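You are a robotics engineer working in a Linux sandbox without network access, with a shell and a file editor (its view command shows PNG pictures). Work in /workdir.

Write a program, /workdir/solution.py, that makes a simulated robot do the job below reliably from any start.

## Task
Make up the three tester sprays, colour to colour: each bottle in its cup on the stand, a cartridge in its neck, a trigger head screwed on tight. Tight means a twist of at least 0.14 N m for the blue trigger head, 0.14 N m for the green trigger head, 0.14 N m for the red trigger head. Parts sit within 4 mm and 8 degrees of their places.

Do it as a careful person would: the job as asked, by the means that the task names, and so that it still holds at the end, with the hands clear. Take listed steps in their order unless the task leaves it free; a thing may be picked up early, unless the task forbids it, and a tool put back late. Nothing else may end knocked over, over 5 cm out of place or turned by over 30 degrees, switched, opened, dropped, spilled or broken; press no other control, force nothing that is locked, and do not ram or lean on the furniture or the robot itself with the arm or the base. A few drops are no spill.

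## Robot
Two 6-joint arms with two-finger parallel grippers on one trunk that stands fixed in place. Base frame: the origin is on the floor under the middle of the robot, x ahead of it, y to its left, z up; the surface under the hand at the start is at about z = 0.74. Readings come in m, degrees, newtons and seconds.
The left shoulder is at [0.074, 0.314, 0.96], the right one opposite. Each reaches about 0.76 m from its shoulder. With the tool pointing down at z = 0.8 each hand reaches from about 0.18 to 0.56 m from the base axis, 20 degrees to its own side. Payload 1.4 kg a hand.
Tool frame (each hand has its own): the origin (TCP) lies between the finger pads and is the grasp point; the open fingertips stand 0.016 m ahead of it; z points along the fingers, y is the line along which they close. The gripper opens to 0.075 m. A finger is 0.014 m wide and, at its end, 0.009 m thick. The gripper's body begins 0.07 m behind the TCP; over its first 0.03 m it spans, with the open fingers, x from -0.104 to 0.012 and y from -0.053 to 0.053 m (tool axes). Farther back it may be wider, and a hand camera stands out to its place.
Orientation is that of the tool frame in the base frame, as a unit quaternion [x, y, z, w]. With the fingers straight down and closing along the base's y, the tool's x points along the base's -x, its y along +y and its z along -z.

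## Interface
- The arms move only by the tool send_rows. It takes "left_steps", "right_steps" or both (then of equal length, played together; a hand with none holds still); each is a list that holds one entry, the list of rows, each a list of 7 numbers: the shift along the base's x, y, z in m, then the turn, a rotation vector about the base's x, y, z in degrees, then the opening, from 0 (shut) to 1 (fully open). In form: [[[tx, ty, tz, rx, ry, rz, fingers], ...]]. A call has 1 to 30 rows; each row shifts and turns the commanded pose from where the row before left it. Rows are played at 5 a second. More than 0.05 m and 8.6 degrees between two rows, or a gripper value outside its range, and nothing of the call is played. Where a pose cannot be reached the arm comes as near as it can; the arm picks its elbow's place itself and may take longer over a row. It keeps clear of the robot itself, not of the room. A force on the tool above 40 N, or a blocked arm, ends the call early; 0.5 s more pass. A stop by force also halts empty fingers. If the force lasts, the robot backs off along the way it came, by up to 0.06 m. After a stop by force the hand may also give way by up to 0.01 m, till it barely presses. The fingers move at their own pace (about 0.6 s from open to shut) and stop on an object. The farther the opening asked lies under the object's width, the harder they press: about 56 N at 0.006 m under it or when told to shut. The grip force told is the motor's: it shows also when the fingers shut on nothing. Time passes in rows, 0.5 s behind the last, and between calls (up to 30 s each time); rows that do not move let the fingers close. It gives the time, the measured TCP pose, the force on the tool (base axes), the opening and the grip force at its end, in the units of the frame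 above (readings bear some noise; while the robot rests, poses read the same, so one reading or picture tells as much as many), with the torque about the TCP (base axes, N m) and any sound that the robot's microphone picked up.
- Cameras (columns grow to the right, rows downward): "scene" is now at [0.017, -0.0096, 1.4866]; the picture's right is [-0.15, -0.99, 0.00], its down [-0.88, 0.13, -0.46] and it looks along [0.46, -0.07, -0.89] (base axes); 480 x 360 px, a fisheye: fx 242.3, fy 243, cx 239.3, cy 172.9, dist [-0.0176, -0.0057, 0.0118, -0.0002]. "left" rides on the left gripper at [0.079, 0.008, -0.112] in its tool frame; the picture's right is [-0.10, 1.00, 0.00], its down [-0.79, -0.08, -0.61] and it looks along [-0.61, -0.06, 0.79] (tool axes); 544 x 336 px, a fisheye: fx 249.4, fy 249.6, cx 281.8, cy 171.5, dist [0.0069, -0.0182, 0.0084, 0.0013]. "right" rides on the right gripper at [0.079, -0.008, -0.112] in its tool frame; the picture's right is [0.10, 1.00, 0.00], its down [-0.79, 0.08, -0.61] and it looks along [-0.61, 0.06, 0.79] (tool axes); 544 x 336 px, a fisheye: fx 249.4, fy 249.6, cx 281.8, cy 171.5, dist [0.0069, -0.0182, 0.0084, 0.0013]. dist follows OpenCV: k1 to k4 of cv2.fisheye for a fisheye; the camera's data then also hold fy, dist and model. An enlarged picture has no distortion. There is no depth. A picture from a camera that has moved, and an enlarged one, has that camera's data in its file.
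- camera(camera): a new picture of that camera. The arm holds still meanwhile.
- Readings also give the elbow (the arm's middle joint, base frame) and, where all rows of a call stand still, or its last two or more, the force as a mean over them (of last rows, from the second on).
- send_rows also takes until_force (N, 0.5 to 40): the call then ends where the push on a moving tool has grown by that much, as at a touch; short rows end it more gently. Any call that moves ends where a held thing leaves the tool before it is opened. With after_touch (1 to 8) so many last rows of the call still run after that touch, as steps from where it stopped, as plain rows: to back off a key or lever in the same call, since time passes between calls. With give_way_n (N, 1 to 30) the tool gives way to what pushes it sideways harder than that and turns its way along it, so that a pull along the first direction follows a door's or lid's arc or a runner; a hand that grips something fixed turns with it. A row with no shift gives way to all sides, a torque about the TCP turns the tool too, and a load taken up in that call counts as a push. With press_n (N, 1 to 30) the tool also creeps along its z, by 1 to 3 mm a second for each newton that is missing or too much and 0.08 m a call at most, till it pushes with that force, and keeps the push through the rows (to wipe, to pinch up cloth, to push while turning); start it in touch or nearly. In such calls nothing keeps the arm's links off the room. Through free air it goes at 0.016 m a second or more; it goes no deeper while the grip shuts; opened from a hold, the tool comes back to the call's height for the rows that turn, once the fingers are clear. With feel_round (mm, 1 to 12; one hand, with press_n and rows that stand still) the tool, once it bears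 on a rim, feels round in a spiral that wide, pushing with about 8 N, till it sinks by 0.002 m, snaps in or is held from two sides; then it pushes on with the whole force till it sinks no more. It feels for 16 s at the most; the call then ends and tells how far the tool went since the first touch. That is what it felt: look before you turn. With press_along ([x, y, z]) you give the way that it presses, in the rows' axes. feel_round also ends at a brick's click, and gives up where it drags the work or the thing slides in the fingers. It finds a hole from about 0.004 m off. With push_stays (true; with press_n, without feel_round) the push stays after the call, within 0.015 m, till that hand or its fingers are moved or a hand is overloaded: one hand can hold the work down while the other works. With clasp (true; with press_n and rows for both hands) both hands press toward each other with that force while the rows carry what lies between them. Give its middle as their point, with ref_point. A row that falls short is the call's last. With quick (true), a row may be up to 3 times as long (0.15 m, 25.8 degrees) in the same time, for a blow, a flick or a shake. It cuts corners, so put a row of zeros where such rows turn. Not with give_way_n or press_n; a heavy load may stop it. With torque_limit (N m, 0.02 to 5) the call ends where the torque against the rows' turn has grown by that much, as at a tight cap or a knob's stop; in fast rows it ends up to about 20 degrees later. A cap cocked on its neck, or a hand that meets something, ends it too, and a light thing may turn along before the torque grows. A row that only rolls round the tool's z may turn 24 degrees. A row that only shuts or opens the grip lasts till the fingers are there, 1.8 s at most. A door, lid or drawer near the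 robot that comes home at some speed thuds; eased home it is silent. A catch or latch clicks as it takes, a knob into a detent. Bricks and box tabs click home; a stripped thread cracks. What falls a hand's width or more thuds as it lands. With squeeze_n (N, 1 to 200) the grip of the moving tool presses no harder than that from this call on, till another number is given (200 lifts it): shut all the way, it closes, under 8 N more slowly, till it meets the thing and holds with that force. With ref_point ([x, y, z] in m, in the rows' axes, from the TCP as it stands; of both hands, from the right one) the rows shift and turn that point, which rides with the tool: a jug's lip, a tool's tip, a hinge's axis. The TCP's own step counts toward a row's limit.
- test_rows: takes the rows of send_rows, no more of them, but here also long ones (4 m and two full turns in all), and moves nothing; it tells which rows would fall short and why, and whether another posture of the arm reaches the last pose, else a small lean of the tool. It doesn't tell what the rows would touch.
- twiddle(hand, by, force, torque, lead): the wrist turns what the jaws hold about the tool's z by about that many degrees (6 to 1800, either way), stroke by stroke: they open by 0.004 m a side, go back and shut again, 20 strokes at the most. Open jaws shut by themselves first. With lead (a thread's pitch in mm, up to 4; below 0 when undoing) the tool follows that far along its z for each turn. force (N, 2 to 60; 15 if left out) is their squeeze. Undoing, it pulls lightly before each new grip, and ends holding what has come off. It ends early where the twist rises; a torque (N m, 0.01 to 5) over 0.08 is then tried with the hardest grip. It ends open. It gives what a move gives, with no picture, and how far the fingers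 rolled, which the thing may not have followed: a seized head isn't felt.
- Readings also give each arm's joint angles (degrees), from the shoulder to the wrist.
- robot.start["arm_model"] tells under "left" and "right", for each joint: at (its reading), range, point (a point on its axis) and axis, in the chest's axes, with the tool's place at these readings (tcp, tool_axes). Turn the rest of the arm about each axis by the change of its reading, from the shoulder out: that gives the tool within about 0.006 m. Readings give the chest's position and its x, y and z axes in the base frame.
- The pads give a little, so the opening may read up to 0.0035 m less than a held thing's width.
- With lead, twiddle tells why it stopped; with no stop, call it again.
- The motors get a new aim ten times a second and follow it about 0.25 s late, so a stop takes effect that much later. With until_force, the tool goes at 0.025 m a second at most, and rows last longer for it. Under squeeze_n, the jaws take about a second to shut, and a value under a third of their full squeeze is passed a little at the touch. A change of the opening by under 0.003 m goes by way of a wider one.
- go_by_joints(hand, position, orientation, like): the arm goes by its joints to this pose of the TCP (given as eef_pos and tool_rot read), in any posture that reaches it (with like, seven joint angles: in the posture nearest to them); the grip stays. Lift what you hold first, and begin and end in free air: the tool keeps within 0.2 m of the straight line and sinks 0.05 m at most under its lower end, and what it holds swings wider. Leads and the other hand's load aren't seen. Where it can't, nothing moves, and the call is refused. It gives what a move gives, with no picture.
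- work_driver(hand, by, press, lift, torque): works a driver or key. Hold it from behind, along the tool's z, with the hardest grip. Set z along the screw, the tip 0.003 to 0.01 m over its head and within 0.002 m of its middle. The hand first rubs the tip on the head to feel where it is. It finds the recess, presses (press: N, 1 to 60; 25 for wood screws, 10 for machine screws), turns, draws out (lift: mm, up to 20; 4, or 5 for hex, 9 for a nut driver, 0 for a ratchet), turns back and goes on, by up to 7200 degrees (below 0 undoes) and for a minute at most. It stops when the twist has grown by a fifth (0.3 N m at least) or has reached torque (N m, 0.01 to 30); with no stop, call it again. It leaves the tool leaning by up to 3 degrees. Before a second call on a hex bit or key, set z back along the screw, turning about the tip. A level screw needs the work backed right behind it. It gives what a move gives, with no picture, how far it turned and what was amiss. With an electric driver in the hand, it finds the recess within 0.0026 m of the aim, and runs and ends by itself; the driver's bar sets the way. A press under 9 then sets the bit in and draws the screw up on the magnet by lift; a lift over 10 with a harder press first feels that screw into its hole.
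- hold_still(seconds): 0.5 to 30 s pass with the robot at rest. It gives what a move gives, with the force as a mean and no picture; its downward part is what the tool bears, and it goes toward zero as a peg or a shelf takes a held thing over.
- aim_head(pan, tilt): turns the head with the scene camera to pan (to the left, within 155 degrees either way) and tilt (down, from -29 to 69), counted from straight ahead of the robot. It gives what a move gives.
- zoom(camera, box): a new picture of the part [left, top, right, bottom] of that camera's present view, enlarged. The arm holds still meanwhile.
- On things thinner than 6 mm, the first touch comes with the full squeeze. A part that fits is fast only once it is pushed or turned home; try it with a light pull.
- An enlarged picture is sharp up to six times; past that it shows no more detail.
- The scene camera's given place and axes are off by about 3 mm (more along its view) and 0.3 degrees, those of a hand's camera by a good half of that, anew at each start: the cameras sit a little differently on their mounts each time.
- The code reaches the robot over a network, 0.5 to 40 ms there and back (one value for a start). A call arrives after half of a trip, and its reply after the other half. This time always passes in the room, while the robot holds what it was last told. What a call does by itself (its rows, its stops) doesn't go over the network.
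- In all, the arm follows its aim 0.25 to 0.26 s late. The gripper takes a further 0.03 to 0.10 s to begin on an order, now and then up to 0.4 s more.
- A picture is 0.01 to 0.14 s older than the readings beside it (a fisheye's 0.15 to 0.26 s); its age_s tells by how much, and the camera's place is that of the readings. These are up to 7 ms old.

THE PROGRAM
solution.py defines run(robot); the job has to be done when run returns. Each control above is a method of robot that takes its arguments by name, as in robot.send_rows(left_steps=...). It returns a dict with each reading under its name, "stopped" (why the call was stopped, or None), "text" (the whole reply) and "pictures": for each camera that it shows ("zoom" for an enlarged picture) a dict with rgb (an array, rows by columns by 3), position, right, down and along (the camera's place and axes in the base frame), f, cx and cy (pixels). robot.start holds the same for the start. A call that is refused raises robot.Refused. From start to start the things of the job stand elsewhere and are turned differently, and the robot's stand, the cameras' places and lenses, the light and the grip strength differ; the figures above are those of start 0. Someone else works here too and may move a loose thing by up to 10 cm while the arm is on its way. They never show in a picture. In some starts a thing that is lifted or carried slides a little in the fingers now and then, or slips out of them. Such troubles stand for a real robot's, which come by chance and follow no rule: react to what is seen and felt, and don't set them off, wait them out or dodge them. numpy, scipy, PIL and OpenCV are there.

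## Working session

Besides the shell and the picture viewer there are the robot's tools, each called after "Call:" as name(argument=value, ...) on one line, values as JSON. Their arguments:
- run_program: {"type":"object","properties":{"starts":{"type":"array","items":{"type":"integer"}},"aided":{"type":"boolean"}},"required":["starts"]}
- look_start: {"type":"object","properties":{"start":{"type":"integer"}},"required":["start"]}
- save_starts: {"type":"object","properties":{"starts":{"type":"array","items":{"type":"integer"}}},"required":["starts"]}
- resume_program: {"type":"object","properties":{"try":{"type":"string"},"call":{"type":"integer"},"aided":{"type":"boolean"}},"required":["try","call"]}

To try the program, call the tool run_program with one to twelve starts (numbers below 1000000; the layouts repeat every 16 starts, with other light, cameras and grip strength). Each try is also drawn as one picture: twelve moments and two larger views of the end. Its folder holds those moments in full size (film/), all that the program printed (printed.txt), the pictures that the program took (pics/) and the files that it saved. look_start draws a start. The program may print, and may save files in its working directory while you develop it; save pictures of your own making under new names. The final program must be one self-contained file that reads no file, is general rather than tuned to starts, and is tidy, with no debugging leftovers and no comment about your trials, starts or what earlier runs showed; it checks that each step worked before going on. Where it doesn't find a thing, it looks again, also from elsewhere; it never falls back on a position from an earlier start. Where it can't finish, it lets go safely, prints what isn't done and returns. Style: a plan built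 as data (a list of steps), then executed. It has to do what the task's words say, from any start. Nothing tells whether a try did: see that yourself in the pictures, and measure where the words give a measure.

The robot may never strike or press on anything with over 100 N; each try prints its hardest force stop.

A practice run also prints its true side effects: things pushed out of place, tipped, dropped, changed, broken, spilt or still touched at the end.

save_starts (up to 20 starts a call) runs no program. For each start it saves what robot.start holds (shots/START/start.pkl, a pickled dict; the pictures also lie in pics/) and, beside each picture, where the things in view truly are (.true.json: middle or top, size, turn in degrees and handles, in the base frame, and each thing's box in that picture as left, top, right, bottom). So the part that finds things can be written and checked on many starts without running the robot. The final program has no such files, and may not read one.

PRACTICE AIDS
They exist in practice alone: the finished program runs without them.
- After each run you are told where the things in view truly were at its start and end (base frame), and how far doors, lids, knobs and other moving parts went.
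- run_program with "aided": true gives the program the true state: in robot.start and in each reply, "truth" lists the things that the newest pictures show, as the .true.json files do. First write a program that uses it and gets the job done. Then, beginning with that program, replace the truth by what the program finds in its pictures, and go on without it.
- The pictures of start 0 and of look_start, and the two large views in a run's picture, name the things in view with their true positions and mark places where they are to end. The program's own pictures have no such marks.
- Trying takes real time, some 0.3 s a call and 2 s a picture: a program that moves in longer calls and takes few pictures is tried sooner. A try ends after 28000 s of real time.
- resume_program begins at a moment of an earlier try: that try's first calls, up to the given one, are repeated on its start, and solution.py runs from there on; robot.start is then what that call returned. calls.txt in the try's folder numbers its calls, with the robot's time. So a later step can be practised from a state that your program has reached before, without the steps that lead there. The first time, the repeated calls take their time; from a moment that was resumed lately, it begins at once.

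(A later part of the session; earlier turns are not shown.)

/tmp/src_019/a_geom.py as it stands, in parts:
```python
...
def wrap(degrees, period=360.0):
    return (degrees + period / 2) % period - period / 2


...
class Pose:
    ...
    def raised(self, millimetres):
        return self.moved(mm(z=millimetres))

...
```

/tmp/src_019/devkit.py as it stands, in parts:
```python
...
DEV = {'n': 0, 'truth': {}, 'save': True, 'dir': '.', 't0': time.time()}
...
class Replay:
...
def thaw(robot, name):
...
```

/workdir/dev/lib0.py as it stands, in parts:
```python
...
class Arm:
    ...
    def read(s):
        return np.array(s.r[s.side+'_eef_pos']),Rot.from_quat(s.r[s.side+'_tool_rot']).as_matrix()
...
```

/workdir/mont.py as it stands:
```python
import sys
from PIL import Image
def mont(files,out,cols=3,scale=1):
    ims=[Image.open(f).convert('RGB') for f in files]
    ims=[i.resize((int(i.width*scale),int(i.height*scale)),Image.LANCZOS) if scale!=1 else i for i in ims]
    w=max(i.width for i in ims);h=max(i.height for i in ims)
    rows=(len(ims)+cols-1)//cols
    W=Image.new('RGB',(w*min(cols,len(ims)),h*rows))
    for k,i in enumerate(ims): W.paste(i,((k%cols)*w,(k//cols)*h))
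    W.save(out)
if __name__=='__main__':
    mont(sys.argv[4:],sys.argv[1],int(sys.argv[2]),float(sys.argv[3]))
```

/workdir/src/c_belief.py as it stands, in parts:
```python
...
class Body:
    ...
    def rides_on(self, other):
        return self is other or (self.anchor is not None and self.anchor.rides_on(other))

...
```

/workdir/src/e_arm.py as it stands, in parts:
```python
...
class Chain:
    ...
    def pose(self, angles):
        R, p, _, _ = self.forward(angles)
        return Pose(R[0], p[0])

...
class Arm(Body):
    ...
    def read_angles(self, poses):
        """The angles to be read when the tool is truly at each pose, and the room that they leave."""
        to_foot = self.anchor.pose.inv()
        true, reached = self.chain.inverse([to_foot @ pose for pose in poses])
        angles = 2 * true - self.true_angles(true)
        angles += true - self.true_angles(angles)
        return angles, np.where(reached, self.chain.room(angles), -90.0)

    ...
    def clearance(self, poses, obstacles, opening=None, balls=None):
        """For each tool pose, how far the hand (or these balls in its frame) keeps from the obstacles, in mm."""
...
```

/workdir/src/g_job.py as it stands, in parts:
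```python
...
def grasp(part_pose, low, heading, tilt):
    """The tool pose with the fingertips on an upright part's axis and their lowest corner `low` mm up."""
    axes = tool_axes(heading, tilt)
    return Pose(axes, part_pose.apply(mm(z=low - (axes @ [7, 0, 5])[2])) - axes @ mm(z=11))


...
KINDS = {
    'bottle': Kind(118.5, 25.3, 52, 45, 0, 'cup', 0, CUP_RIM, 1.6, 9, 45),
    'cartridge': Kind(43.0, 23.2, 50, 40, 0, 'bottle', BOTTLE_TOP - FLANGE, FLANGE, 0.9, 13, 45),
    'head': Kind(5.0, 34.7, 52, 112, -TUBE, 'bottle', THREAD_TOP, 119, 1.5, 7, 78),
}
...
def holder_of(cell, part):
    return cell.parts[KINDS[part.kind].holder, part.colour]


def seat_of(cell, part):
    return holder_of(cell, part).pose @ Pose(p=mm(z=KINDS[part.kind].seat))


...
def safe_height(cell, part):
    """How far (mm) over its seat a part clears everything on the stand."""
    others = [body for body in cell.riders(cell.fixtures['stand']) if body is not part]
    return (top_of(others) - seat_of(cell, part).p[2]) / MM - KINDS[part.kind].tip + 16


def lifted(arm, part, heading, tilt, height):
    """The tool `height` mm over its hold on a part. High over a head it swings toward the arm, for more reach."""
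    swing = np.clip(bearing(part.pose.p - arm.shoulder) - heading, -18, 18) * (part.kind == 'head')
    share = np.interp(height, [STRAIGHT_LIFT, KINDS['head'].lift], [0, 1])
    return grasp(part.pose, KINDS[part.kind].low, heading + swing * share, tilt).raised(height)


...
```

```bash
cd /workdir/runs; sed -n 335,400p 023_start2009/notes.txt | cut -c1-260; echo ------; sed -n 470,530p 023_start2005/notes.txt | cut -c1-220
```

```text
    confirm 0.0 0.0 [('stand', 84), ('blue head', 95)] [0.85 0.86]
    slid [-2.55 -0.19  0.74  0.78 -0.46  0.69] gap 33.7 [-5.3 -0.4 -4.3] dyaw -1 lean 2.0/2
         creep [-1.69  3.03  3.02  0.6  -0.32 -0.13]
         creep [ 0.82  1.09  1.37  0.58 -0.14  0.09]
         creep [-0.73 -0.65 -0.01  0.02  0.25  0.29]
    look 81 right+leftZ [boa:67 bhea:93] 1551s
    confirm 0.0 0.0 [('stand', 84), ('blue head', 93)] [0.58 0.85]
    look 82 right+leftZ [bhea:95] 1555s
    confirm 0.7 0.0 [('stand', 84), ('blue head', 95)] [0.85 0.86]
    PLAY
    slid [ 0.44 -0.04 -0.39  0.13  0.34  0.12] gap 33.7 [-4.2  1.6 -1.1] dyaw -2 lean 1.1/2
    miss [5.05 3.23 3.33] lean 1.1 sd [1.85 1.69 0.49]
         creep [-0.31  0.06 -0.07 -0.09 -0.14 -0.31]
    look 83 right+leftZ [bhea:89] 1575s
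    confirm 0.0 0.0 [('stand', 85), ('blue head', 89)] [0.84 0.86]
    slid [-0.   -0.03  0.06  0.29  0.08  0.25] gap 33.7 [-3.9  1.1 -1.9] dyaw -3 lean 0.1/1
    miss [ 1.69 -1.06 -0.66] lean 0.1 sd [1.34 1.4  0.34]
         creep [-1.67  1.05  0.66 -0.02 -0.15  0.03]
         creep [-0.17  0.27  0.52 -0.   -0.14  0.01]
    look 84 right+leftZ [bhea:87] 1586s
    confirm 0.0 0.0 [('stand', 85), ('blue head', 87)] [0.86 0.86]
    slid [ 0.04 -0.02 -0.09 -0.04  0.04 -0.08] gap 33.7 [-3.5  1.3 -0.8] dyaw -3 lean 0.1/1
    miss [1.27 0.3  0.42] lean 0.1 sd [1.25 1.35 0.32]
    sink 105 [-0.31 -0.03 -0.46 -0.16  0.21 -0.03] [7.0, 6.5, 1.5] [-5.6  0.1 -0.7] dyaw -3 lean 0.2/1
    sink -1.5 [-4.73  0.85  1.29 -0.37  1.11 -0.15] [0.7, -1.0, 5.3] [-11.6  -4.2  -2.4] dyaw -3 lean 1.2/4
    ! right hand out of reach, approached as far as the arm can: row 12 (row 12: the arm would meet the other arm; short by 0.002 m and 5.0 degrees)
    TROUBLE transfer it found no way there; nothing moved
    ! left hand out of reach, approached as far as the arm can: row 1 (row 1: the arm would meet the other arm; short by 0.011 m and 3.0 degrees)
    TROUBLE recover it found no way there; nothing moved
    far [  52.73 -170.01    5.44   -2.73  -16.62  -57.98]
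    TROUBLE recover it found no way there; nothing moved
    far [  52.63 -170.      5.44   -2.73  -16.61  -57.97]
    TROUBLE recover it found no way there; nothing moved
    STEP 8 transfer green head clock 447.4 call 239
    grip green head right [16.43 96.31 30.  ]
    ! left hand out of reach, approached as far as the arm can: row 1 (row 1: the arm would meet the other arm; short by 0.014 m and 4.0 degrees)
    TROUBLE transfer it found no way there; nothing moved
    far [ 1.46 11.21 -0.11  6.66  0.26 21.05]
    TROUBLE recover the left arm is held back
    route 5 0
    far [ 0.73  2.81  1.68  2.29 -0.15  4.24]
    look 85 sceneZ+scene [bcup:43 bcar:21] 1673s
    try stand [420.5   44.11 740.29] yaw -98 match 0.84 [-3.5  2.1  0.7] dyaw -0 lean 0.0/0
    look 86 sceneZ+scene [] 1684s
    try board [458.31 316.58 739.83] yaw -90 match 0.96 
    look 87 sceneZ+scene [] 1690s
    try rack [ 452.93 -246.53  739.88] yaw -84 match 0.94 [-3.1  1.5 -0.1] dyaw 0 lean 0.0/0
    look 88 sceneZ+scene [] 1697s
    try green head [ 452.32 -246.22  851.65] yaw -84 match 0.97 [-2.7  1.5  0.1] dyaw 0 lean 1.0/0
    look 89 sceneZ+scene [ghea:12] 1702s
    try green head [424.85  42.95 874.24] yaw -68 match 0.13 [-26.5 292.1  22.3] dyaw 16 lean 2.9/0
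    look 90 left [] 1712s
    moved by [ 3.11 -0.95  1.12 -0.29 -0.47 -0.37]
    look 91 left [] 1726s
    moved by [-0.66  3.21 -0.61  0.47  0.44  1.29]
    far [ 0.85  1.94  2.58  2.81 -0.08  3.9 ]
    look 92 right [bcup:66] 1735s
    moved by [ 0.16  0.12  0.82  0.2  -0.27  0.8 ]
    far [2.   1.08 2.54 0.07 1.08 3.94]
    look 93 right [bcup:46 bbot:53] 1746s
    moved by [-1.54 -0.74 -0.53 -0.09  0.87 -0.7 ]
    grip green head right [16.24 96.14 30.  ]
    far [ 2.52  0.78  1.76 -0.19  1.67  3.72]
    look 94 right [bcup:69 gbot:61] 1761s
    confirm 0.0 0.0 [('rack', 92), ('green head', 86)] [0.87]
    part moved by [ 2.11  6.3  -1.18 -0.02  0.16  1.22] [-4.3  1.3 -0. ] dyaw -0 lean 0.7/0
------
    head [ -0.07  -0.08 122.83] yaw 154.1 [-0.3 -0.8 -0.9] dyaw 1 lean 0.7/0
    at grip [ 1.13 -0.76  0.36 -0.28 -0.39  0.05]
    gap 23.0 [ 1.23 -0.77  0.26 -0.44 -0.43 -0.04] 54.7 [-2.3  0.2 -0.9] dyaw 1 lean 0.7/1
    turned 94 of 95, all 404 0 [-1.34 -0.85 -0.98] [-4.9, -9.5, -0.8] 0.09
    stroke left [-28.   8.   0.] done 404
    look 104 left [] 2247s
    confirm 0.0 0.0 [('stand', 88), ('green head', 76)] [0.9]
    head [ -0.02   0.02 122.64] yaw 59.4 [-0.7 -1.9 -0.1] dyaw 0 lean 0.1/0
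    at grip [-0.45  0.18 -2.16  0.03  0.78 -0.1 ]
    gap 22.6 [-0.13 -0.43 -0.18 -0.16  0.68 -0.12] 55.5 [-1.7 -0.9 -1.1] dyaw 0 lean 0.1/0
    turned -0 of 0, all 404 0 [-1.75  0.8   0.65] [8.7, -5.2, 2.9] 0.09
    stroke left [-29.  28.   0.] done 404
    look 105 left [bhea:40 ghea:59] 2279s
    confirm 0.0 0.0 [('stand', 72), ('green head', 59)] [0.74]
    look 106 left [] 2281s
    confirm 0.7 0.0 [('stand', 90), ('green head', 79)] [0.88]
    PLAY
    head [ -0.09   0.16 122.96] yaw 59.4 [-0.8 -1.3  0.2] dyaw -2 lean 0.2/0
    at grip [-1.26  1.29  0.81 -0.13  0.31 -0.19]
    gap 22.6 [-0.64  0.5   1.25 -0.08  0.4  -0.44] 55.0 [-0.8 -1.3  0.2] dyaw -1 lean 0.2/0
    turned 87 of 90, all 491 0 [-3.35 -8.69  5.02] [-17.2, 6.7, 0.5] 0.1
    stroke left [63.  8.  0.] done 491
    route 3 1
    look 107 left [bcup:69] 2332s
    confirm 0.0 0.0 [('stand', 86), ('green head', 93)] [0.85]
    head [ -0.11   0.16 122.13] yaw -27.0 [-1.8 -0.7 -0.7] dyaw -1 lean 0.7/0
    at grip [-1.86  1.86 -0.31 -0.05 -0.32 -0.24]
    gap 22.9 [-0.45  1.15  0.97 -0.14 -0.43 -0.31] 54.9 [ 0.2 -1.7 -0.7] dyaw -1 lean 0.7/1
    turned 0 of 0, all 491 0 [-1.1   1.58  1.76] [7.5, -4.7, 3.6] 0.01
    stroke right [62. 58.  0.] done 491
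    look 108 right [] 2369s
    confirm 0.0 0.0 [('stand', 84), ('green head', 83)] [0.84]
    head [ -0.13   0.14 121.13] yaw -27.2 [-1.  -0.4 -1.7] dyaw -1 lean 0.4/0
    at grip [ 0.38 -0.84  1.89  0.17 -0.56  0.09]
    gap 23.3 [-0.24 -0.58  1.32 -0.19 -0.38  0.23] 55.0 [-3.  -0.4 -1.7] dyaw -0 lean 0.4/1
    MOVED tester stand [0.455, 0.04, 0.76] -86.0 -> [0.443, 0.043, 0.76] -94.0
    MOVED tester stand [0.443, 0.043, 0.76] -94.0 -> [0.429, 0.051, 0.76] -102.0
    ! stopped in row 5 (right hand): the torque grew by the amount asked; the commanded pose is now the measured one
    turned 75 of 90, all 566 1 [0. 0. 0.] [1.3, 4.0, 2.5] 1.24
    look 109 right+leftZ [sta:4 rac:55 gcup:16 rcup:13 bbot:12 gbot:13 rbot:19 rcar:13 bhea:33 ghea:30] 2452s
    confirm 0.0 0.0 [('green head', 30)] [0.35 0.24]
    look 110 right+leftZ [sta:4 boa:25 rac:46 gcup:30 rcup:8 bbot:56 gbot:11 rbot:11 rcar:13 bhea:54 ghea:23] 2457s
    confirm 0.7 0.0 [('green head', 23)] [0.31 0.27]
    look 111 right+leftZ [sta:4 rac:52 gcup:32 rcup:8 bbot:54 gbot:11 rbot:10 rcar:24 bhea:53 ghea:28] 2462s
    confirm 0.7 1.0 [('green head', 28)] [0.43 0.27]
    TROUBLE tighten the green head is not seen where it should be
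    look 112 sceneZ+scene [sta:28 bcup:59 gcup:44 rcup:55 gbot:29 rbot:25 gcar:39 rcar:16] 2495s
    try stand [447.77  45.22 740.24] yaw -97 match 0.40 [18.8 -5.8  0.6] dyaw 5 lean 0.0/0
    look 113 sceneZ+scene [bcup:53 gcar:16] 2509s
    try stand [431.94  51.61 740.  ] yaw -102 match 0.86 [2.9 0.6 0.4] dyaw 0 lean 0.0/0
    look 114 sceneZ+scene [] 2515s
    try board [463.8  315.16 739.84] yaw -90 match 0.80 
    look 115 sceneZ+scene [] 2519s
    try rack [ 439.83 -246.77  739.93] yaw -80 match 0.99 [ 0.8  0.2 -0.1] dyaw -0 lean 0.0/0
    look 116 sceneZ+scene [ghea:8] 2524s
    try green head [ 439.24 -243.18  850.47] yaw -73 match 0.08 [  19.6 -304.2  -19.9] dyaw 112 lean 0.6/0
    look 117 sceneZ+scene [] 2529s
    try green head [435.87  49.08 870.53] yaw 176 match 0.88 [ 1.4 -0.   0.1] dyaw 1 lean 0.3/0
    look 118 left [] 2537s
    moved by [ 1.61 -0.61 -0.1  -0.27  0.04 -0.36]
    look 119 left [bcup:69] 2547s
```

```bash
cd /workdir/runs; grep -h -E "^    grip " 023_*/notes.txt | awk '{k=$3; gsub(/[\[\]]/,""); print k, $2, $4, $5, $6, $7}' | sort -k1,1 -k4,4n | awk '$4<12' | column -t; cat ../src/t_log.py; cat ../src/lib.py; cat ../src/t_replay.py
```

```text
exec(open('/workdir/src/lib.py').read())
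run,a,b=sys.argv[1],int(sys.argv[2]),int(sys.argv[3])
st,log=pickle.load(open(f'../runs/{run}/log.pkl','rb'))
ch={s:Chain(st['arm_model'][s]) for s in ('left','right')}; cmd={}
print(ch['left'].limits)
def reset(r):
    for s in ch: q=np.array(r[s+'_joint angles'])[ch[s].moving]; cmd[s]=[ch[s].pose(q),q]
reset(st)
for i,(n,kw,r) in enumerate(log[:b]):
    if n!='send_rows': continue
    s='left' if 'left_steps' in kw else 'right'
    for w in np.array(kw[s+'_steps'][0]):
        cmd[s][0]=cmd[s][0].moved(w[:6]*np.repeat([1,DEG],3)); cmd[s][1]=ch[s].inverse([cmd[s][0]],cmd[s][1])[0][0]
    q=np.array(r[s+'_joint angles'])[ch[s].moving]
    if i>=a: print(i,s[0],len(kw[s+'_steps'][0]),q.round(1),(cmd[s][1]-q).round(1),r[s+'_force'],'%.0f'%(r[s+'_finger_gap']/MM),[l[:110] for l in r['text'].split('\n') if l and not l.startswith(('clock','left_','right_','chest','head','truth'))][:1] or '')
    if r["stopped"]: reset(r)
    if os.environ.get("RS") and any("reach" in k for k in r): print("   diff", cmd[s][0].minus(ch[s].pose(q))/spread(1,1)); cmd[s][0]=Pose(ch[s].pose(q).R,cmd[s][0].p)
import glob
for _f in sorted(glob.glob('/workdir/src/[a-z]_*.py')):
    if not _f.split('/')[-1].startswith(('x_','t_')): exec(compile(open(_f).read(), _f, 'exec'))
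exec(compile(open('/workdir/src/devkit.py').read(), 'devkit', 'exec'))
exec(open('/workdir/src/lib.py').read())
run=sys.argv[1]; steps=list(map(int,sys.argv[2:])); d='/tmp/rp_'+run; os.makedirs(d,exist_ok=True); os.chdir(d); open('notes.txt','w')
R=Replay(run)
marks={int(l.split()[1]):l.split() for l in open(f'/workdir/runs/{run}/notes.txt') if 'STEP' in l}
for k in steps:
    m=marks[k]; R.i=int(m[-1]); R.last=[r for n,_,r in R.log[:R.i] if n=='send_rows'][-1]
    for _,_,r in R.log[:R.i]: DEV['truth'].update({x['name']:x for t in [r.get('truth') or []] for x in (t['things'] if isinstance(t,dict) else t)})
    cell=thaw(R,f'/workdir/runs/{run}/cell%02d.pkl'%k); note(*m)
    end=int(marks[k+1][-1]) if k+1 in marks else len(R.log); full=R.log; R.log=full[:end]
    try: globals()[m[2]](cell,cell.parts[m[4],m[3]])
    except (Trouble,IndexError) as t: note('END',repr(t))
    R.log=fullbash: column: command not found
```

```bash
cd /workdir/runs; grep -E "turned .* [1-9] \[|MOVED tester stand" 02[0-3]_*/notes.txt | cut -c1-170; grep -c "of 0, all" 023_*/notes.txt
```

```text
023_start2004/notes.txt:    turned 156 of 180, all 544 1 [0. 0. 0.] [0.1, -0.5, -0.4] 0.19
023_start2004/notes.txt:    turned 47 of 105, all 555 1 [0. 0. 0.] [0.5, -0.3, 1.9] 0.3
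023_start2004/notes.txt:    turned 72 of 185, all 547 1 [0. 0. 0.] [-0.5, 1.1, -0.2] 0.11
023_start2005/notes.txt:    turned 167 of 180, all 545 1 [0. 0. 0.] [0.5, -0.6, -0.6] 0.16
023_start2005/notes.txt:    MOVED tester stand [0.455, 0.04, 0.76] -86.0 -> [0.443, 0.043, 0.76] -94.0
023_start2005/notes.txt:    MOVED tester stand [0.443, 0.043, 0.76] -94.0 -> [0.429, 0.051, 0.76] -102.0
023_start2005/notes.txt:    turned 75 of 90, all 566 1 [0. 0. 0.] [1.3, 4.0, 2.5] 1.24
023_start2005/notes.txt:    turned 117 of 165, all 546 1 [0. 0. 0.] [2.8, 2.1, 3.0] 0.21
023_start2006/notes.txt:    turned 23 of 70, all 546 1 [0. 0. 0.] [0.5, -0.4, 1.3] 0.11
023_start2006/notes.txt:    turned 19 of 85, all 546 1 [0. 0. 0.] [0.4, 0.5, 0.8] 0.15
023_start2006/notes.txt:    turned 70 of 165, all 534 1 [0. 0. 0.] [0.9, 1.0, 1.4] 0.01
023_start2007/notes.txt:    turned 170 of 180, all 544 1 [0. 0. 0.] [-2.7, 1.1, -0.1] 0.18
023_start2007/notes.txt:    turned 31 of 105, all 550 1 [0. 0. 0.] [-0.1, -0.4, -0.2] 0.14
023_start2007/notes.txt:    turned 66 of 180, all 550 1 [0. 0. 0.] [0.2, -1.0, 0.3] 0.42
023_start2008/notes.txt:    turned 167 of 180, all 546 1 [0. 0. 0.] [-0.5, -0.4, 0.1] 0.2
023_start2008/notes.txt:    turned 4 of 160, all 546 1 [0. 0. 0.] [-1.1, 1.5, 1.4] 0.26
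023_start2008/notes.txt:    turned 155 of 160, all 545 1 [0. 0. 0.] [4.0, 3.1, 3.2] 0.16
023_start2009/notes.txt:    turned 24 of 85, all 663 1 [0. 0. 0.] [-1.0, 1.0, 0.3] 0.12
023_start2009/notes.txt:    turned 79 of 175, all 552 1 [0. 0. 0.] [0.3, -0.4, 1.7] 0.3
023_start2010/notes.txt:    turned 25 of 85, all 534 1 [0. 0. 0.] [-1.1, -0.8, 0.0] -0.02
023_start2010/notes.txt:    turned 14 of 95, all 542 1 [0. 0. 0.] [-0.6, 0.4, -0.9] 0.03
023_start2010/notes.txt:    turned 104 of 185, all 549 1 [0. 0. 0.] [0.9, 0.3, -0.4] 0.13
023_start2011/notes.txt:    turned 161 of 175, all 545 1 [0. 0. 0.] [0.8, -0.6, -0.7] 0.2
023_start2011/notes.txt:    turned 28 of 85, all 547 1 [0. 0. 0.] [0.5, -1.1, 0.1] 0.1
023_start2011/notes.txt:    turned 68 of 185, all 548 1 [0. 0. 0.] [-0.8, 0.0, 0.5] 0.14
023_start2012/notes.txt:    turned 173 of 180, all 547 1 [0. 0. 0.] [-0.6, 0.3, 0.2] 0.2
023_start2012/notes.txt:    turned 35 of 100, all 545 1 [0. 0. 0.] [0.9, 0.0, -0.1] 0.08
023_start2012/notes.txt:    turned 62 of 185, all 545 1 [0. 0. 0.] [0.8, 0.2, 0.7] 0.14
023_start2014/notes.txt:    turned 166 of 175, all 546 1 [0. 0. 0.] [0.3, -0.6, 0.3] 0.16
023_start2014/notes.txt:    turned 35 of 110, all 553 1 [0. 0. 0.] [0.9, 0.9, 1.3] 0.06
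023_start2014/notes.txt:    turned 57 of 165, all 546 1 [0. 0. 0.] [-0.4, -1.0, 2.0] 0.35
023_start2015/notes.txt:    turned 170 of 180, all 545 1 [0. 0. 0.] [-0.9, 0.9, 0.3] 0.12
023_start2015/notes.txt:    turned 37 of 105, all 549 1 [0. 0. 0.] [-0.3, -0.6, 1.8] 0.32
023_start2015/notes.txt:    turned 83 of 180, all 549 1 [0. 0. 0.] [-0.4, -0.7, 2.0] 0.3
023_start2004/notes.txt:0
023_start2005/notes.txt:2
023_start2006/notes.txt:0
023_start2007/notes.txt:0
023_start2008/notes.txt:0
023_start2009/notes.txt:0
023_start2010/notes.txt:0
023_start2011/notes.txt:0
023_start2012/notes.txt:1
023_start2013/notes.txt:0
023_start2014/notes.txt:0
023_start2015/notes.txt:0
```

```bash
cd /workdir/runs; grep -E "^    grip " 023_*/notes.txt | tr -d '[]' | awk '$6<12 {print $1,$3,$4,$5,$6,$7,$8}' | sort -k3,3 -k5,5n; echo; grep -h -B9 -E "turned .* [1-9] \[" 023_*/notes.txt | grep stroke | tr -d '[]' | awk '{print $2,$4,$5}' | sort | uniq -c
```

```text
023_start2013/notes.txt: red cartridge left 2.93 -50. 55.
023_start2012/notes.txt: red cartridge left 6.91 60. 50.
023_start2014/notes.txt: red cartridge left 8.18 -40. 60.
023_start2005/notes.txt: red cartridge left 10.27 -80. 40.
023_start2011/notes.txt: red cartridge left 11.65 50. 40.
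023_start2013/notes.txt: blue head right 4.88 84.09 50.
023_start2005/notes.txt: blue head right 5.45 91.61 50.
023_start2006/notes.txt: blue head right 8.15 72.83 55.
023_start2009/notes.txt: blue head right 9.42 87.05 50.
023_start2011/notes.txt: blue head right 10.35 81.25 50.
023_start2008/notes.txt: blue head right 10.5 78.46 45.
023_start2007/notes.txt: blue head right 10.77 74.8 45.
023_start2010/notes.txt: blue head right 11.03 -76.92 50.

      2 left 28. 0.
      8 left 8. 0.
      2 right 18. 0.
      2 right 18. 4.
     13 right 28. 0.
      1 right 48. 0.
      2 right 58. 0.
      2 right 8. 0.
```

```bash
cd /workdir/src; cat > t_13.py <<'EOF'
exec(open('/workdir/src/lib.py').read())
DEV['save']=False
R=Replay('023_start2013')
cell=thaw(R,'/workdir/runs/023_start2013/cell06.pkl')
part=cell.parts['head','blue']; arm=cell.arms['right']; seat=seat_of(cell,part); kind=KINDS['head']
print(arm.chain.limits, seat.p, part.pose.p, part.pose.yaw, safe_height(cell,part), arm.errors)
others=[b for b in cell.things if b not in (part,part.anchor)]
for tilt in range(25,76,5):
    taking = wrap(part.pose.yaw + np.array([-9, 0, 9, 171, 180, 189]))
    out=[]
    for h in taking:
        poses=[lifted(arm, part, h, tilt, kind.lift * share) for share in (0, 0.4, 1)]
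        a,r=arm.read_angles(poses); c=arm.clearance(poses,others,kind.opening)
        out.append((min(r.min(),c.min()),round(h),r.round(),c.round(),a[r.argmin()].round()))
    b=max(out,key=lambda o:o[0])
    out=[]
    for h in np.arange(-100,101,10):
        g=grasp(seat,kind.low,h,tilt); poses=[g,g.raised(safe_height(cell,part))]
        a,r=arm.read_angles(poses); c=arm.clearance(poses,[o for o in others if not o.rides_on(holder_of(cell,part))],kind.opening)
        out.append((min(r.min(),c.min()),round(h),r.round(),c.round(),a[r.argmin()].round()))
    p=max(out,key=lambda o:o[0])
    print(tilt,'take',*b[1:],'place',*p[1:])
EOF
python3 t_13.py
```

```text
[[-148.  -88.    2.  -88.    2. -118.]
 [ 173.  118.  175.   88.  178.  118.]] [0.43 0.16 0.88] [ 0.52 -0.25  0.85] -86.91239200532401 134.62004722919409 [[-0.76 -0.66 -1.86 -2.65 -0.74  4.37]
 [ 0.    0.17 -0.06 -0.09  0.37 -0.01]
 [-0.13  0.28 -0.15  0.16  0.   -0.35]]
25 take -96 [ -9. -90. -90.] [16. 31. 56.] [ 10.  63.  19. 107. 115. 102.] place -100 [-90. -90.] [ 43. 121.] [ 49.  65.  26. 109. 112. 133.]
30 take 84 [13.  3.  1.] [12. 29. 57.] [  1.  46.  37.  87.  63. -67.] place -100 [-90. -90.] [ 43. 121.] [ 49.  66.  26. 112. 116. 132.]
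35 take 84 [14.  4.  7.] [11. 28. 57.] [ -1.  49.  47.  84.  56. -89.] place -100 [-90. -90.] [ 43. 122.] [ 50.  66.  26. 113. 120. 132.]
40 take 84 [14.  5. 13.] [11. 27. 57.] [ -3.  49.  49.  83.  51. -91.] place -100 [-90. -90.] [ 43. 122.] [ 50.  67.  27. 113. 123. 132.]
45 take 84 [14.  5. 18.] [10. 27. 57.] [ -5.  49.  50.  83.  46. -93.] place -100 [-90. -90.] [ 44. 122.] [ 51.  67.  27. 113. 127. 132.]
50 take 84 [13.  5. 23.] [ 9. 26. 57.] [ -6.  50.  51.  83.  41. -95.] place 50 [46. 14.] [ 31. 122.] [50. 41. 46. 46. 90. -5.]
55 take 84 [12.  4. 26.] [ 8. 23. 57.] [ -8.  51.  52.  84.  36. -98.] place 40 [54. 28.] [ 28. 112.] [ 52.  35.  60.  34. 100.   3.]
60 take 84 [10.  2. 21.] [ 7. 19. 57.] [  -9.   52.   51.   86.   31. -101.] place 30 [56. 35.] [ 30. 109.] [ 55.  33.  67.  26. 112.   9.]
65 take 84 [ 6. -1. 16.] [ 7. 15. 56.] [ -10.   54.   50.   89.   26. -105.] place 20 [44. 38.] [ 38. 121.] [ 58.  33.  70.  21. 124.  14.]
70 take 84 [-0. -6. 12.] [ 6. 11. 56.] [ -12.   58.   47.   94.   21. -111.] place 20 [42. 42.] [ 38. 121.] [ 59.  40.  95. -17. 126.  11.]
75 take 84 [-10. -15.   7.] [ 6. 10. 56.] [ -13.   63.   41.  103.   17. -119.] place 20 [40. 40.] [ 39. 116.] [ 60.  40.  99. -28. 128.   8.]
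```

```bash
cd /workdir; python3 mont.py /tmp/m.png 1 1.0 runs/023_start2013/look069.jpg runs/023_start2013/look070.jpg runs/023_start2013/look072.jpg; python3 -c "
from PIL import Image; print(Image.open('/tmp/m.png').size)"; cat src/d_vision.py
```

```text
(1088, 1632)
# ---------------------------------------------------------------- fitting shapes to pictures

PIXEL_CENTRE = -0.35
LENS_RIM = 1.05
BLOOM = 0.9
FAINTEST_EDGE = 8.0
EDGE_REDUNDANCY = 8.0


def camera_pose(picture):
    axes = np.c_[picture['right'], picture['down'], picture['along']]
    return Pose(Rotation.from_matrix(axes).as_matrix(), picture['position'])


class View:
    """One picture. `eye` is a Body whose pose is the camera's (x right, y down, z along)."""

    def __init__(self, picture, eye, white=None):
        self.eye = eye
        self.f = np.array([picture['f'], picture.get('fy', picture['f'])])
        self.centre = np.array([picture['cx'], picture['cy']]) + PIXEL_CENTRE
        self.dist = picture.get('dist')
        rgb = picture['rgb'].astype(np.float32)
        self.size = np.array(rgb.shape[1::-1])
        self.white = self.counter_colour(rgb) if white is None else white
        self.rgb = rgb * (np.float32(RGB['counter']) / self.white)
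        self.blurs = {}

    @staticmethod
    def counter_colour(rgb):
        """The colour of counter and wall, which fill most of any whole picture."""
        pixels = rgb[::4, ::4].reshape(-1, 3)
        pixels = pixels[pixels.min(1) >= 0.55 * pixels.max(1)]
        light = pixels.sum(1)
        return np.maximum(np.median(pixels[light >= 0.7 * np.percentile(light, 75)], axis=0), 1)

    def pixels_of(self, seen):
        """Pixels of points given in the camera's frame."""
        r = np.maximum(np.hypot(seen[..., 0], seen[..., 1]), 1e-9)
        angle = np.arctan2(r, seen[..., 2])
        if self.dist is None:
            radius = np.tan(np.minimum(angle, 1.5))
        else:
            a2, k = np.minimum(angle, 1.4) ** 2, self.dist
            radius = angle * (1 + a2 * (k[0] + a2 * (k[1] + a2 * (k[2] + a2 * k[3]))))
        return self.centre + self.f * seen[..., :2] * (radius / r)[..., None]

    def project(self, points):
        return self.pixels_of(self.eye.pose.inv().apply(points))

    def inside(self, uv, margin=3):
        ok = np.all((uv > margin) & (uv < self.size - 1 - margin), axis=-1)
        if self.dist is not None:
            ok &= np.linalg.norm((uv - self.centre) / self.f, axis=-1) < LENS_RIM
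        return ok

    def sample(self, uv, sigma):
        if sigma not in self.blurs:
            self.blurs[sigma] = cv2.GaussianBlur(self.rgb, (0, 0), sigma)
        flat = uv.reshape(-1, uv.shape[-2], 2).astype(np.float32)
        colours = cv2.remap(self.blurs[sigma], flat[..., 0], flat[..., 1], cv2.INTER_LINEAR,
                            borderMode=cv2.BORDER_REPLICATE)
        return colours.reshape(*uv.shape[:-1], 3)

    def likeness(self, points, colour):
        """How much the picture has this colour (0 to 1) where it shows each point."""
        def tint(rgb):
            change = np.log((np.asarray(rgb) + 12.0) / (np.array(RGB['counter']) + 12.0))
            return change - 0.7 * change.mean(-1, keepdims=True)

        uv = self.project(points)
        seen, wanted = tint(self.sample(uv, 0.6)), tint(RGB[colour])
        hue = np.clip((unit(seen) @ unit(wanted) - 0.8) / 0.13, 0, 1)
        return hue * np.clip(2 * (seen @ wanted) / (wanted @ wanted) - 0.3, 0, 1) * self.inside(uv)


def cast(bodies, eye, rays):
    """For each ray: the depths of the first opaque and the first clear solid, and the colour of the nearer one."""
    depths, colours = np.full((2, len(rays)), np.inf), np.full((2, len(rays)), 'counter', object)
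    for body in bodies:
        pose = body.pose
        local_eye, local_rays = pose.inv().apply(eye), rays @ pose.R
        for solid in body.solids:
            depth, layer = solid.depth(local_eye, local_rays), int(solid.clear)
            colours[layer, depth < depths[layer]] = solid.colour
            depths[layer] = np.minimum(depths[layer], depth)
    return *depths, np.where(depths[1] < depths[0], colours[1], colours[0])


class Trace:
    """Points along the visible outlines of bodies in one view, with the colour step expected at each."""

    def __init__(self, view, bodies, scene, spacing=5.0):
        self.view, self.bodies = view, bodies
        eye = view.eye.pose.p
        solids = [(index, solid) for index, body in enumerate(bodies) for solid in body.solids if solid.traced]
        marks = [self.outline_points(solid, bodies[index].pose, spacing) for index, solid in solids]
        source = np.repeat(np.arange(len(solids)), [len(mark) for mark in marks])
        marks = np.concatenate(marks)
        shown = view.inside(view.project(marks[:, 1]))
        source, (local, point, along, out) = source[shown], marks[shown].transpose(1, 0, 2)
        colour = np.array([solid.colour for _, solid in solids], object)[source]
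        clear = np.array([solid.clear for _, solid in solids])[source]
        distance = np.linalg.norm(point - eye, axis=1)
        nudge = out * np.clip(2.0 * distance / view.f[0], 0.4 * MM, 2 * MM)[:, None]
        depth_in, veil_in, seen_in = cast(scene, eye, unit(point - 0.5 * nudge - eye))
        depth_out, veil_out, seen_out = cast(scene, eye, unit(point + nudge - eye))
        near = distance - 4 * MM
        keep = (np.minimum(depth_out, veil_out) > near) & (seen_out != colour) & (seen_out != 'robot')
        keep &= np.where(clear, (depth_in > near) & (veil_out >= depth_out), seen_in == colour)
        self.owner = np.array([index for index, _ in solids])[source][keep]
        self.source = source[keep]  # DEV
        self.local, self.noise = local[keep], np.hypot(0.35, 0.25 * MM * view.f[0] / distance[keep])
        step = [np.subtract(RGB[a], RGB[b]) + SHEEN.get(a, 0) * np.array([[0], [0.5], [1]])
                for a, b in zip(colour[keep], seen_out[keep])]
        self.step = unit(np.reshape(step, (-1, 3, 3)))
        point, along, out = point[keep], along[keep], out[keep]
        uv = view.project(point)
        self.normal = unit(view.project(point + along * 1e-4) - uv)[:, ::-1] * [1, -1]
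        self.normal *= np.sign(np.sum(self.normal * (view.project(point + out * 1e-4) - uv), 1))[:, None]
        self.found, self.target = np.zeros(len(uv), bool), np.zeros(len(uv))

    def outline_points(self, solid, pose, spacing):
        """For each point: its place on the body and in the room, the way along the outline and out of it."""
        eye = pose.inv().apply(self.view.eye.pose.p)
        a, b = solid.corners[solid.outline(eye).T]
        gap = max(1.2 * MM, spacing * np.linalg.norm(solid.centre - eye) / self.view.f[0])
        length = np.linalg.norm(np.cross(b - a, unit(a - eye)), axis=1)
        marks = np.arange(gap / 2, length.sum(), gap)
        edge = np.minimum(np.searchsorted(np.cumsum(length), marks), len(length) - 1)
        share = (np.cumsum(length)[edge] - marks) / length[edge]
        local = a[edge] + (b - a)[edge] * share[:, None]
        along = unit(b - a)[edge]
        out = unit(np.cross(along, local - eye))
        out *= np.sign(np.sum(out * (local - solid.corners.mean(0)), 1))[:, None]
        return np.stack([local, pose.apply(local), along @ pose.R.T, out @ pose.R.T], 1)

    def points(self):
        points = np.zeros_like(self.local)
        for index, body in enumerate(self.bodies):
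            points[self.owner == index] = body.pose.apply(self.local[self.owner == index])
        return points

    def strength(self, uv, sigma):
        """How clearly the expected colour step shows at pixels uv[point, k]."""
        across = self.normal[:, None] * sigma
        change = self.view.sample(uv - across, sigma) - self.view.sample(uv + across, sigma)
        size = np.linalg.norm(change, axis=-1)
        likeness = (change @ self.step.transpose(0, 2, 1)).max(-1) / (size + 1e-6)
        return size * np.clip(2 * likeness - 0.4, 0, 1) * self.view.inside(uv, 2)

    def scores(self, steps, pivot, sigma):
        """How well the points would meet edges after each trial step (shift, and turn about `pivot`)."""
        points, to_camera, scores = self.points() - pivot, self.view.eye.pose.inv(), []
        for chunk in np.array_split(steps, 1 + len(steps) * len(points) // 200000):
            moved = (points @ rot(chunk[:, 3:]).transpose(0, 2, 1)).transpose(1, 0, 2) + pivot + chunk[:, :3]
            strength = self.strength(self.view.pixels_of(to_camera.apply(moved)), sigma)
            scores.append(np.mean(strength / (strength + 25), 0))
        return np.concatenate(scores)

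    def match(self, reach):
        """Finds the nearest good edge across each point, within `reach` pixels."""
        offsets = np.arange(-np.ceil(reach) - 1, np.ceil(reach) + 1.1, 0.5)
        uv = self.view.project(self.points())
        strength = self.strength(uv[:, None] + self.normal[:, None] * offsets[:, None], 0.8)
        left, middle, right = strength[:, :-2], strength[:, 1:-1], strength[:, 2:]
        merit = np.sqrt(middle) * np.exp(-(offsets[1:-1] / reach) ** 2)
        merit[(middle < left) | (middle < right) | (middle < FAINTEST_EDGE)] = 0
        rows, best = np.arange(len(uv)), merit.argmax(1)
        left, middle, right = left[rows, best], middle[rows, best], right[rows, best]
        self.found = merit[rows, best] > 0
        offset = self.found * (offsets[1:-1][best] + (left - right) / np.minimum(left - 2 * middle + right, -1e-6) / 4)
        sides = uv[:, None] + self.normal[:, None] * (offset[:, None] + [-2, 2])[..., None]
        inner, outer = self.view.sample(sides, 0.8).sum(-1).T
        self.target = np.sum(uv * self.normal, 1) + offset - BLOOM * (inner - outer) / (inner + outer + 1)

    def linearise(self):
        """Each point's miss in pixels, and how it changes with its body's motion at the base origin."""
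        points = self.points()
        across = np.sum(self.view.project(points + 1e-5 * np.eye(4)[:, None, 1:]) * self.normal, -1)
        slope = ((across[1:] - across[0]) / 1e-5).T
        return self.target - across[0], np.c_[slope, np.cross(points, slope)]

    def hits(self, bodies):
        """For each outline point of these bodies, whether it lies on an edge."""
        chosen = np.array([body in bodies for body in self.bodies])[self.owner]
        return (self.found & (np.abs(self.linearise()[0]) < 0.5 + 2 * self.noise))[chosen]


def agreement(traces, *bodies):
    """The share of the bodies' outlines that lies on edges; 0 where too little of them shows."""
    hits = np.concatenate([trace.hits(bodies) for trace in traces] + [[]])
    return hits.mean() if len(hits) >= 12 else 0.0


def search(belief, views, bodies, scene):
    """Coarsely aligns bodies that move together, by trying out poses that the belief allows."""
    traces = [trace for trace in (Trace(view, bodies, scene, 9.0) for view in views) if len(trace.local) >= 6]
    step = np.zeros(len(belief.cov))
    if not traces:
        return step
    pivot = traces[0].points().mean(0)
    twist, cov = belief.doubt(bodies[0], traces[0].view.eye, pivot)
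    slope = traces[0].linearise()[1] @ lever(-pivot)
    pixels = np.sqrt(np.mean(np.sum(slope @ cov * slope, 1)))
    if pixels < 2:
        return step
    root = np.linalg.cholesky(cov + 1e-14 * np.eye(6))
    random = np.random.default_rng(0)
    best, width = np.zeros((1, 6)), 1.3
    for count in (int(np.clip(30 * pixels ** 2, 600, 6000)), 1200, 800, 500):
        draws = np.r_[best, best[random.integers(len(best), size=count)] + width * random.normal(size=(count, 6))]
        sigma = float(np.clip(np.round(pixels * width / 4), 1, 4))
        scores = np.average([trace.scores(draws @ root.T, pivot, sigma) for trace in traces], 0,
                            [len(trace.local) for trace in traces])
        best = draws[np.argsort(0.002 * np.sum(draws ** 2, 1) - scores)[:max(3, count // 150)]]
        width /= 2.5
    step = belief.cov @ twist.T @ np.linalg.solve(root.T, best[0])
    belief.nudge(step)
    return step


def fit(belief, views, bodies, scene, searches, reaches=(6, 4, 3, 2)):
    """Updates the belief till the outlines of `bodies` agree with the pictures, after coarse (views, bodies) searches."""
    moved = sum(search(belief, *task, scene) for task in searches) + np.zeros(len(belief.cov))
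    for reach in reaches:
        traces = [trace for trace in (Trace(view, bodies, scene) for view in views) if len(trace.local)]
        for trace in traces:
            trace.match(reach * (trace.view.f[0] / 250) ** 0.5)
        for tolerance in (2 * reach, reach, reach / 2):
            twists = np.array([belief.twist(body) for body in bodies])
            normal, pull = np.zeros_like(belief.cov), np.zeros(len(belief.cov))
            for trace in traces:
                miss, slope = trace.linearise()
                jacobian = np.einsum('nk,nkj->nj', slope, (twists - belief.twist(trace.view.eye))[trace.owner])
                weight = trace.found / (1 + (miss / trace.noise / max(1.5, tolerance)) ** 2) ** 2
                weight /= trace.noise ** 2 * EDGE_REDUNDANCY
                normal += jacobian.T @ (jacobian * weight[:, None])
                pull += jacobian.T @ (miss * weight)
            gain = np.eye(len(pull)) + belief.cov @ normal
            step = np.linalg.solve(gain, belief.cov @ pull - moved)
            belief.nudge(step)
            moved += step
    cov = np.linalg.solve(gain, belief.cov)
    belief.cov = (cov + cov.T) / 2
    return traces


class CounterMap:
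    """The counter as a map, on which a picture tells how well a thing would fit at each place and yaw."""
    CELL, YAWS = 0.006, np.arange(-180, 180, 5)

    def __init__(self, view):
        self.view = view
        x, y = np.meshgrid(np.arange(0.15, 0.8, self.CELL), np.arange(-0.66, 0.66, self.CELL), indexing='ij')
        self.grid = np.stack([x, y, np.full_like(x, COUNTER)], -1)

    def gather(self, layer, point, yaw):
        """What the layer holds under a point of the thing, for each place of the thing."""
        x, y, _ = rot_z(yaw) @ point / self.CELL
        return cv2.warpAffine(np.float32(layer), np.float32([[1, 0, -y], [0, 1, -x]]), layer.shape[::-1])

    def colour_score(self, points, colour):
        layers = [self.view.likeness(self.grid + UP * point[2], colour) for point in points]
        return np.log(np.array([np.mean([self.gather(*pair, yaw) for pair in zip(layers, points)], 0)
                                for yaw in self.YAWS]) + 0.25)

    def rim_score(self, plate):
        """How clearly the four upper edges of a flat box show against the counter."""
        top, scores = plate.corners.max(0), []
        colours = self.view.sample(self.view.project(self.grid + UP * top[2]), 1.0)
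        slope = np.stack(np.gradient(colours @ unit(np.subtract(RGB['counter'], RGB[plate.colour]))), -1)
        for yaw, side in itertools.product(self.YAWS, range(4)):
            edge = np.maximum(3 * slope @ rot_z(yaw + 90 * side)[:2, 0] - 2 * np.linalg.norm(slope, axis=-1), 0)
            points = [top * (rot_z(90 * side) @ [1, share, 0]) for share in np.linspace(-0.85, 0.85, 8)]
            scores.append(np.mean([self.gather(edge / (edge + 8), point, yaw) for point in points], 0))
        return np.log(np.reshape(scores, (len(self.YAWS), 4, *edge.shape)) + 0.25).sum(1)

    def best_poses(self, scores):
        """The best pose and its close rivals."""
        poses, enough = [], scores.max() - 1.5
        while len(poses) < 4 and scores.max() > enough:
            k, i, j = np.unravel_index(scores.argmax(), scores.shape)
            poses.append(upright(self.grid[i, j], self.YAWS[k]))
            scores[np.abs(wrap(self.YAWS - self.YAWS[k])) < 40, max(i - 6, 0):i + 7, max(j - 6, 0):j + 7] = -np.inf
        return poses


def find_fixture(view, name):
    """The likeliest poses of a fixture anywhere on the counter, by its rim, its colours and those of its parts."""
    chart, solids = CounterMap(view), fixture_shape(name)
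    scores = chart.rim_score(solids[0])
    for solid in solids[:2]:
        if len(solid.corners) == 8:
            scores += chart.colour_score(solid.centre + (solid.corners[1::2] - solid.centre) * [0.8, 0.8, 1], solid.colour)
    for kind, (fixture, slots) in SLOTS.items():
        if fixture == name:
            shapes = [part_shape(kind, colour)[:2] for colour in COLOURS]
            table = [[chart.colour_score([mm(*slot) + solid.centre for solid in shape], shape[0].colour) for shape in shapes]
                     for slot in slots]
            scores += 0.5 * np.max([sum(row[k] for row, k in zip(table, order)) for order in itertools.permutations(range(3))], 0)
    return chart.best_poses(scores)
```

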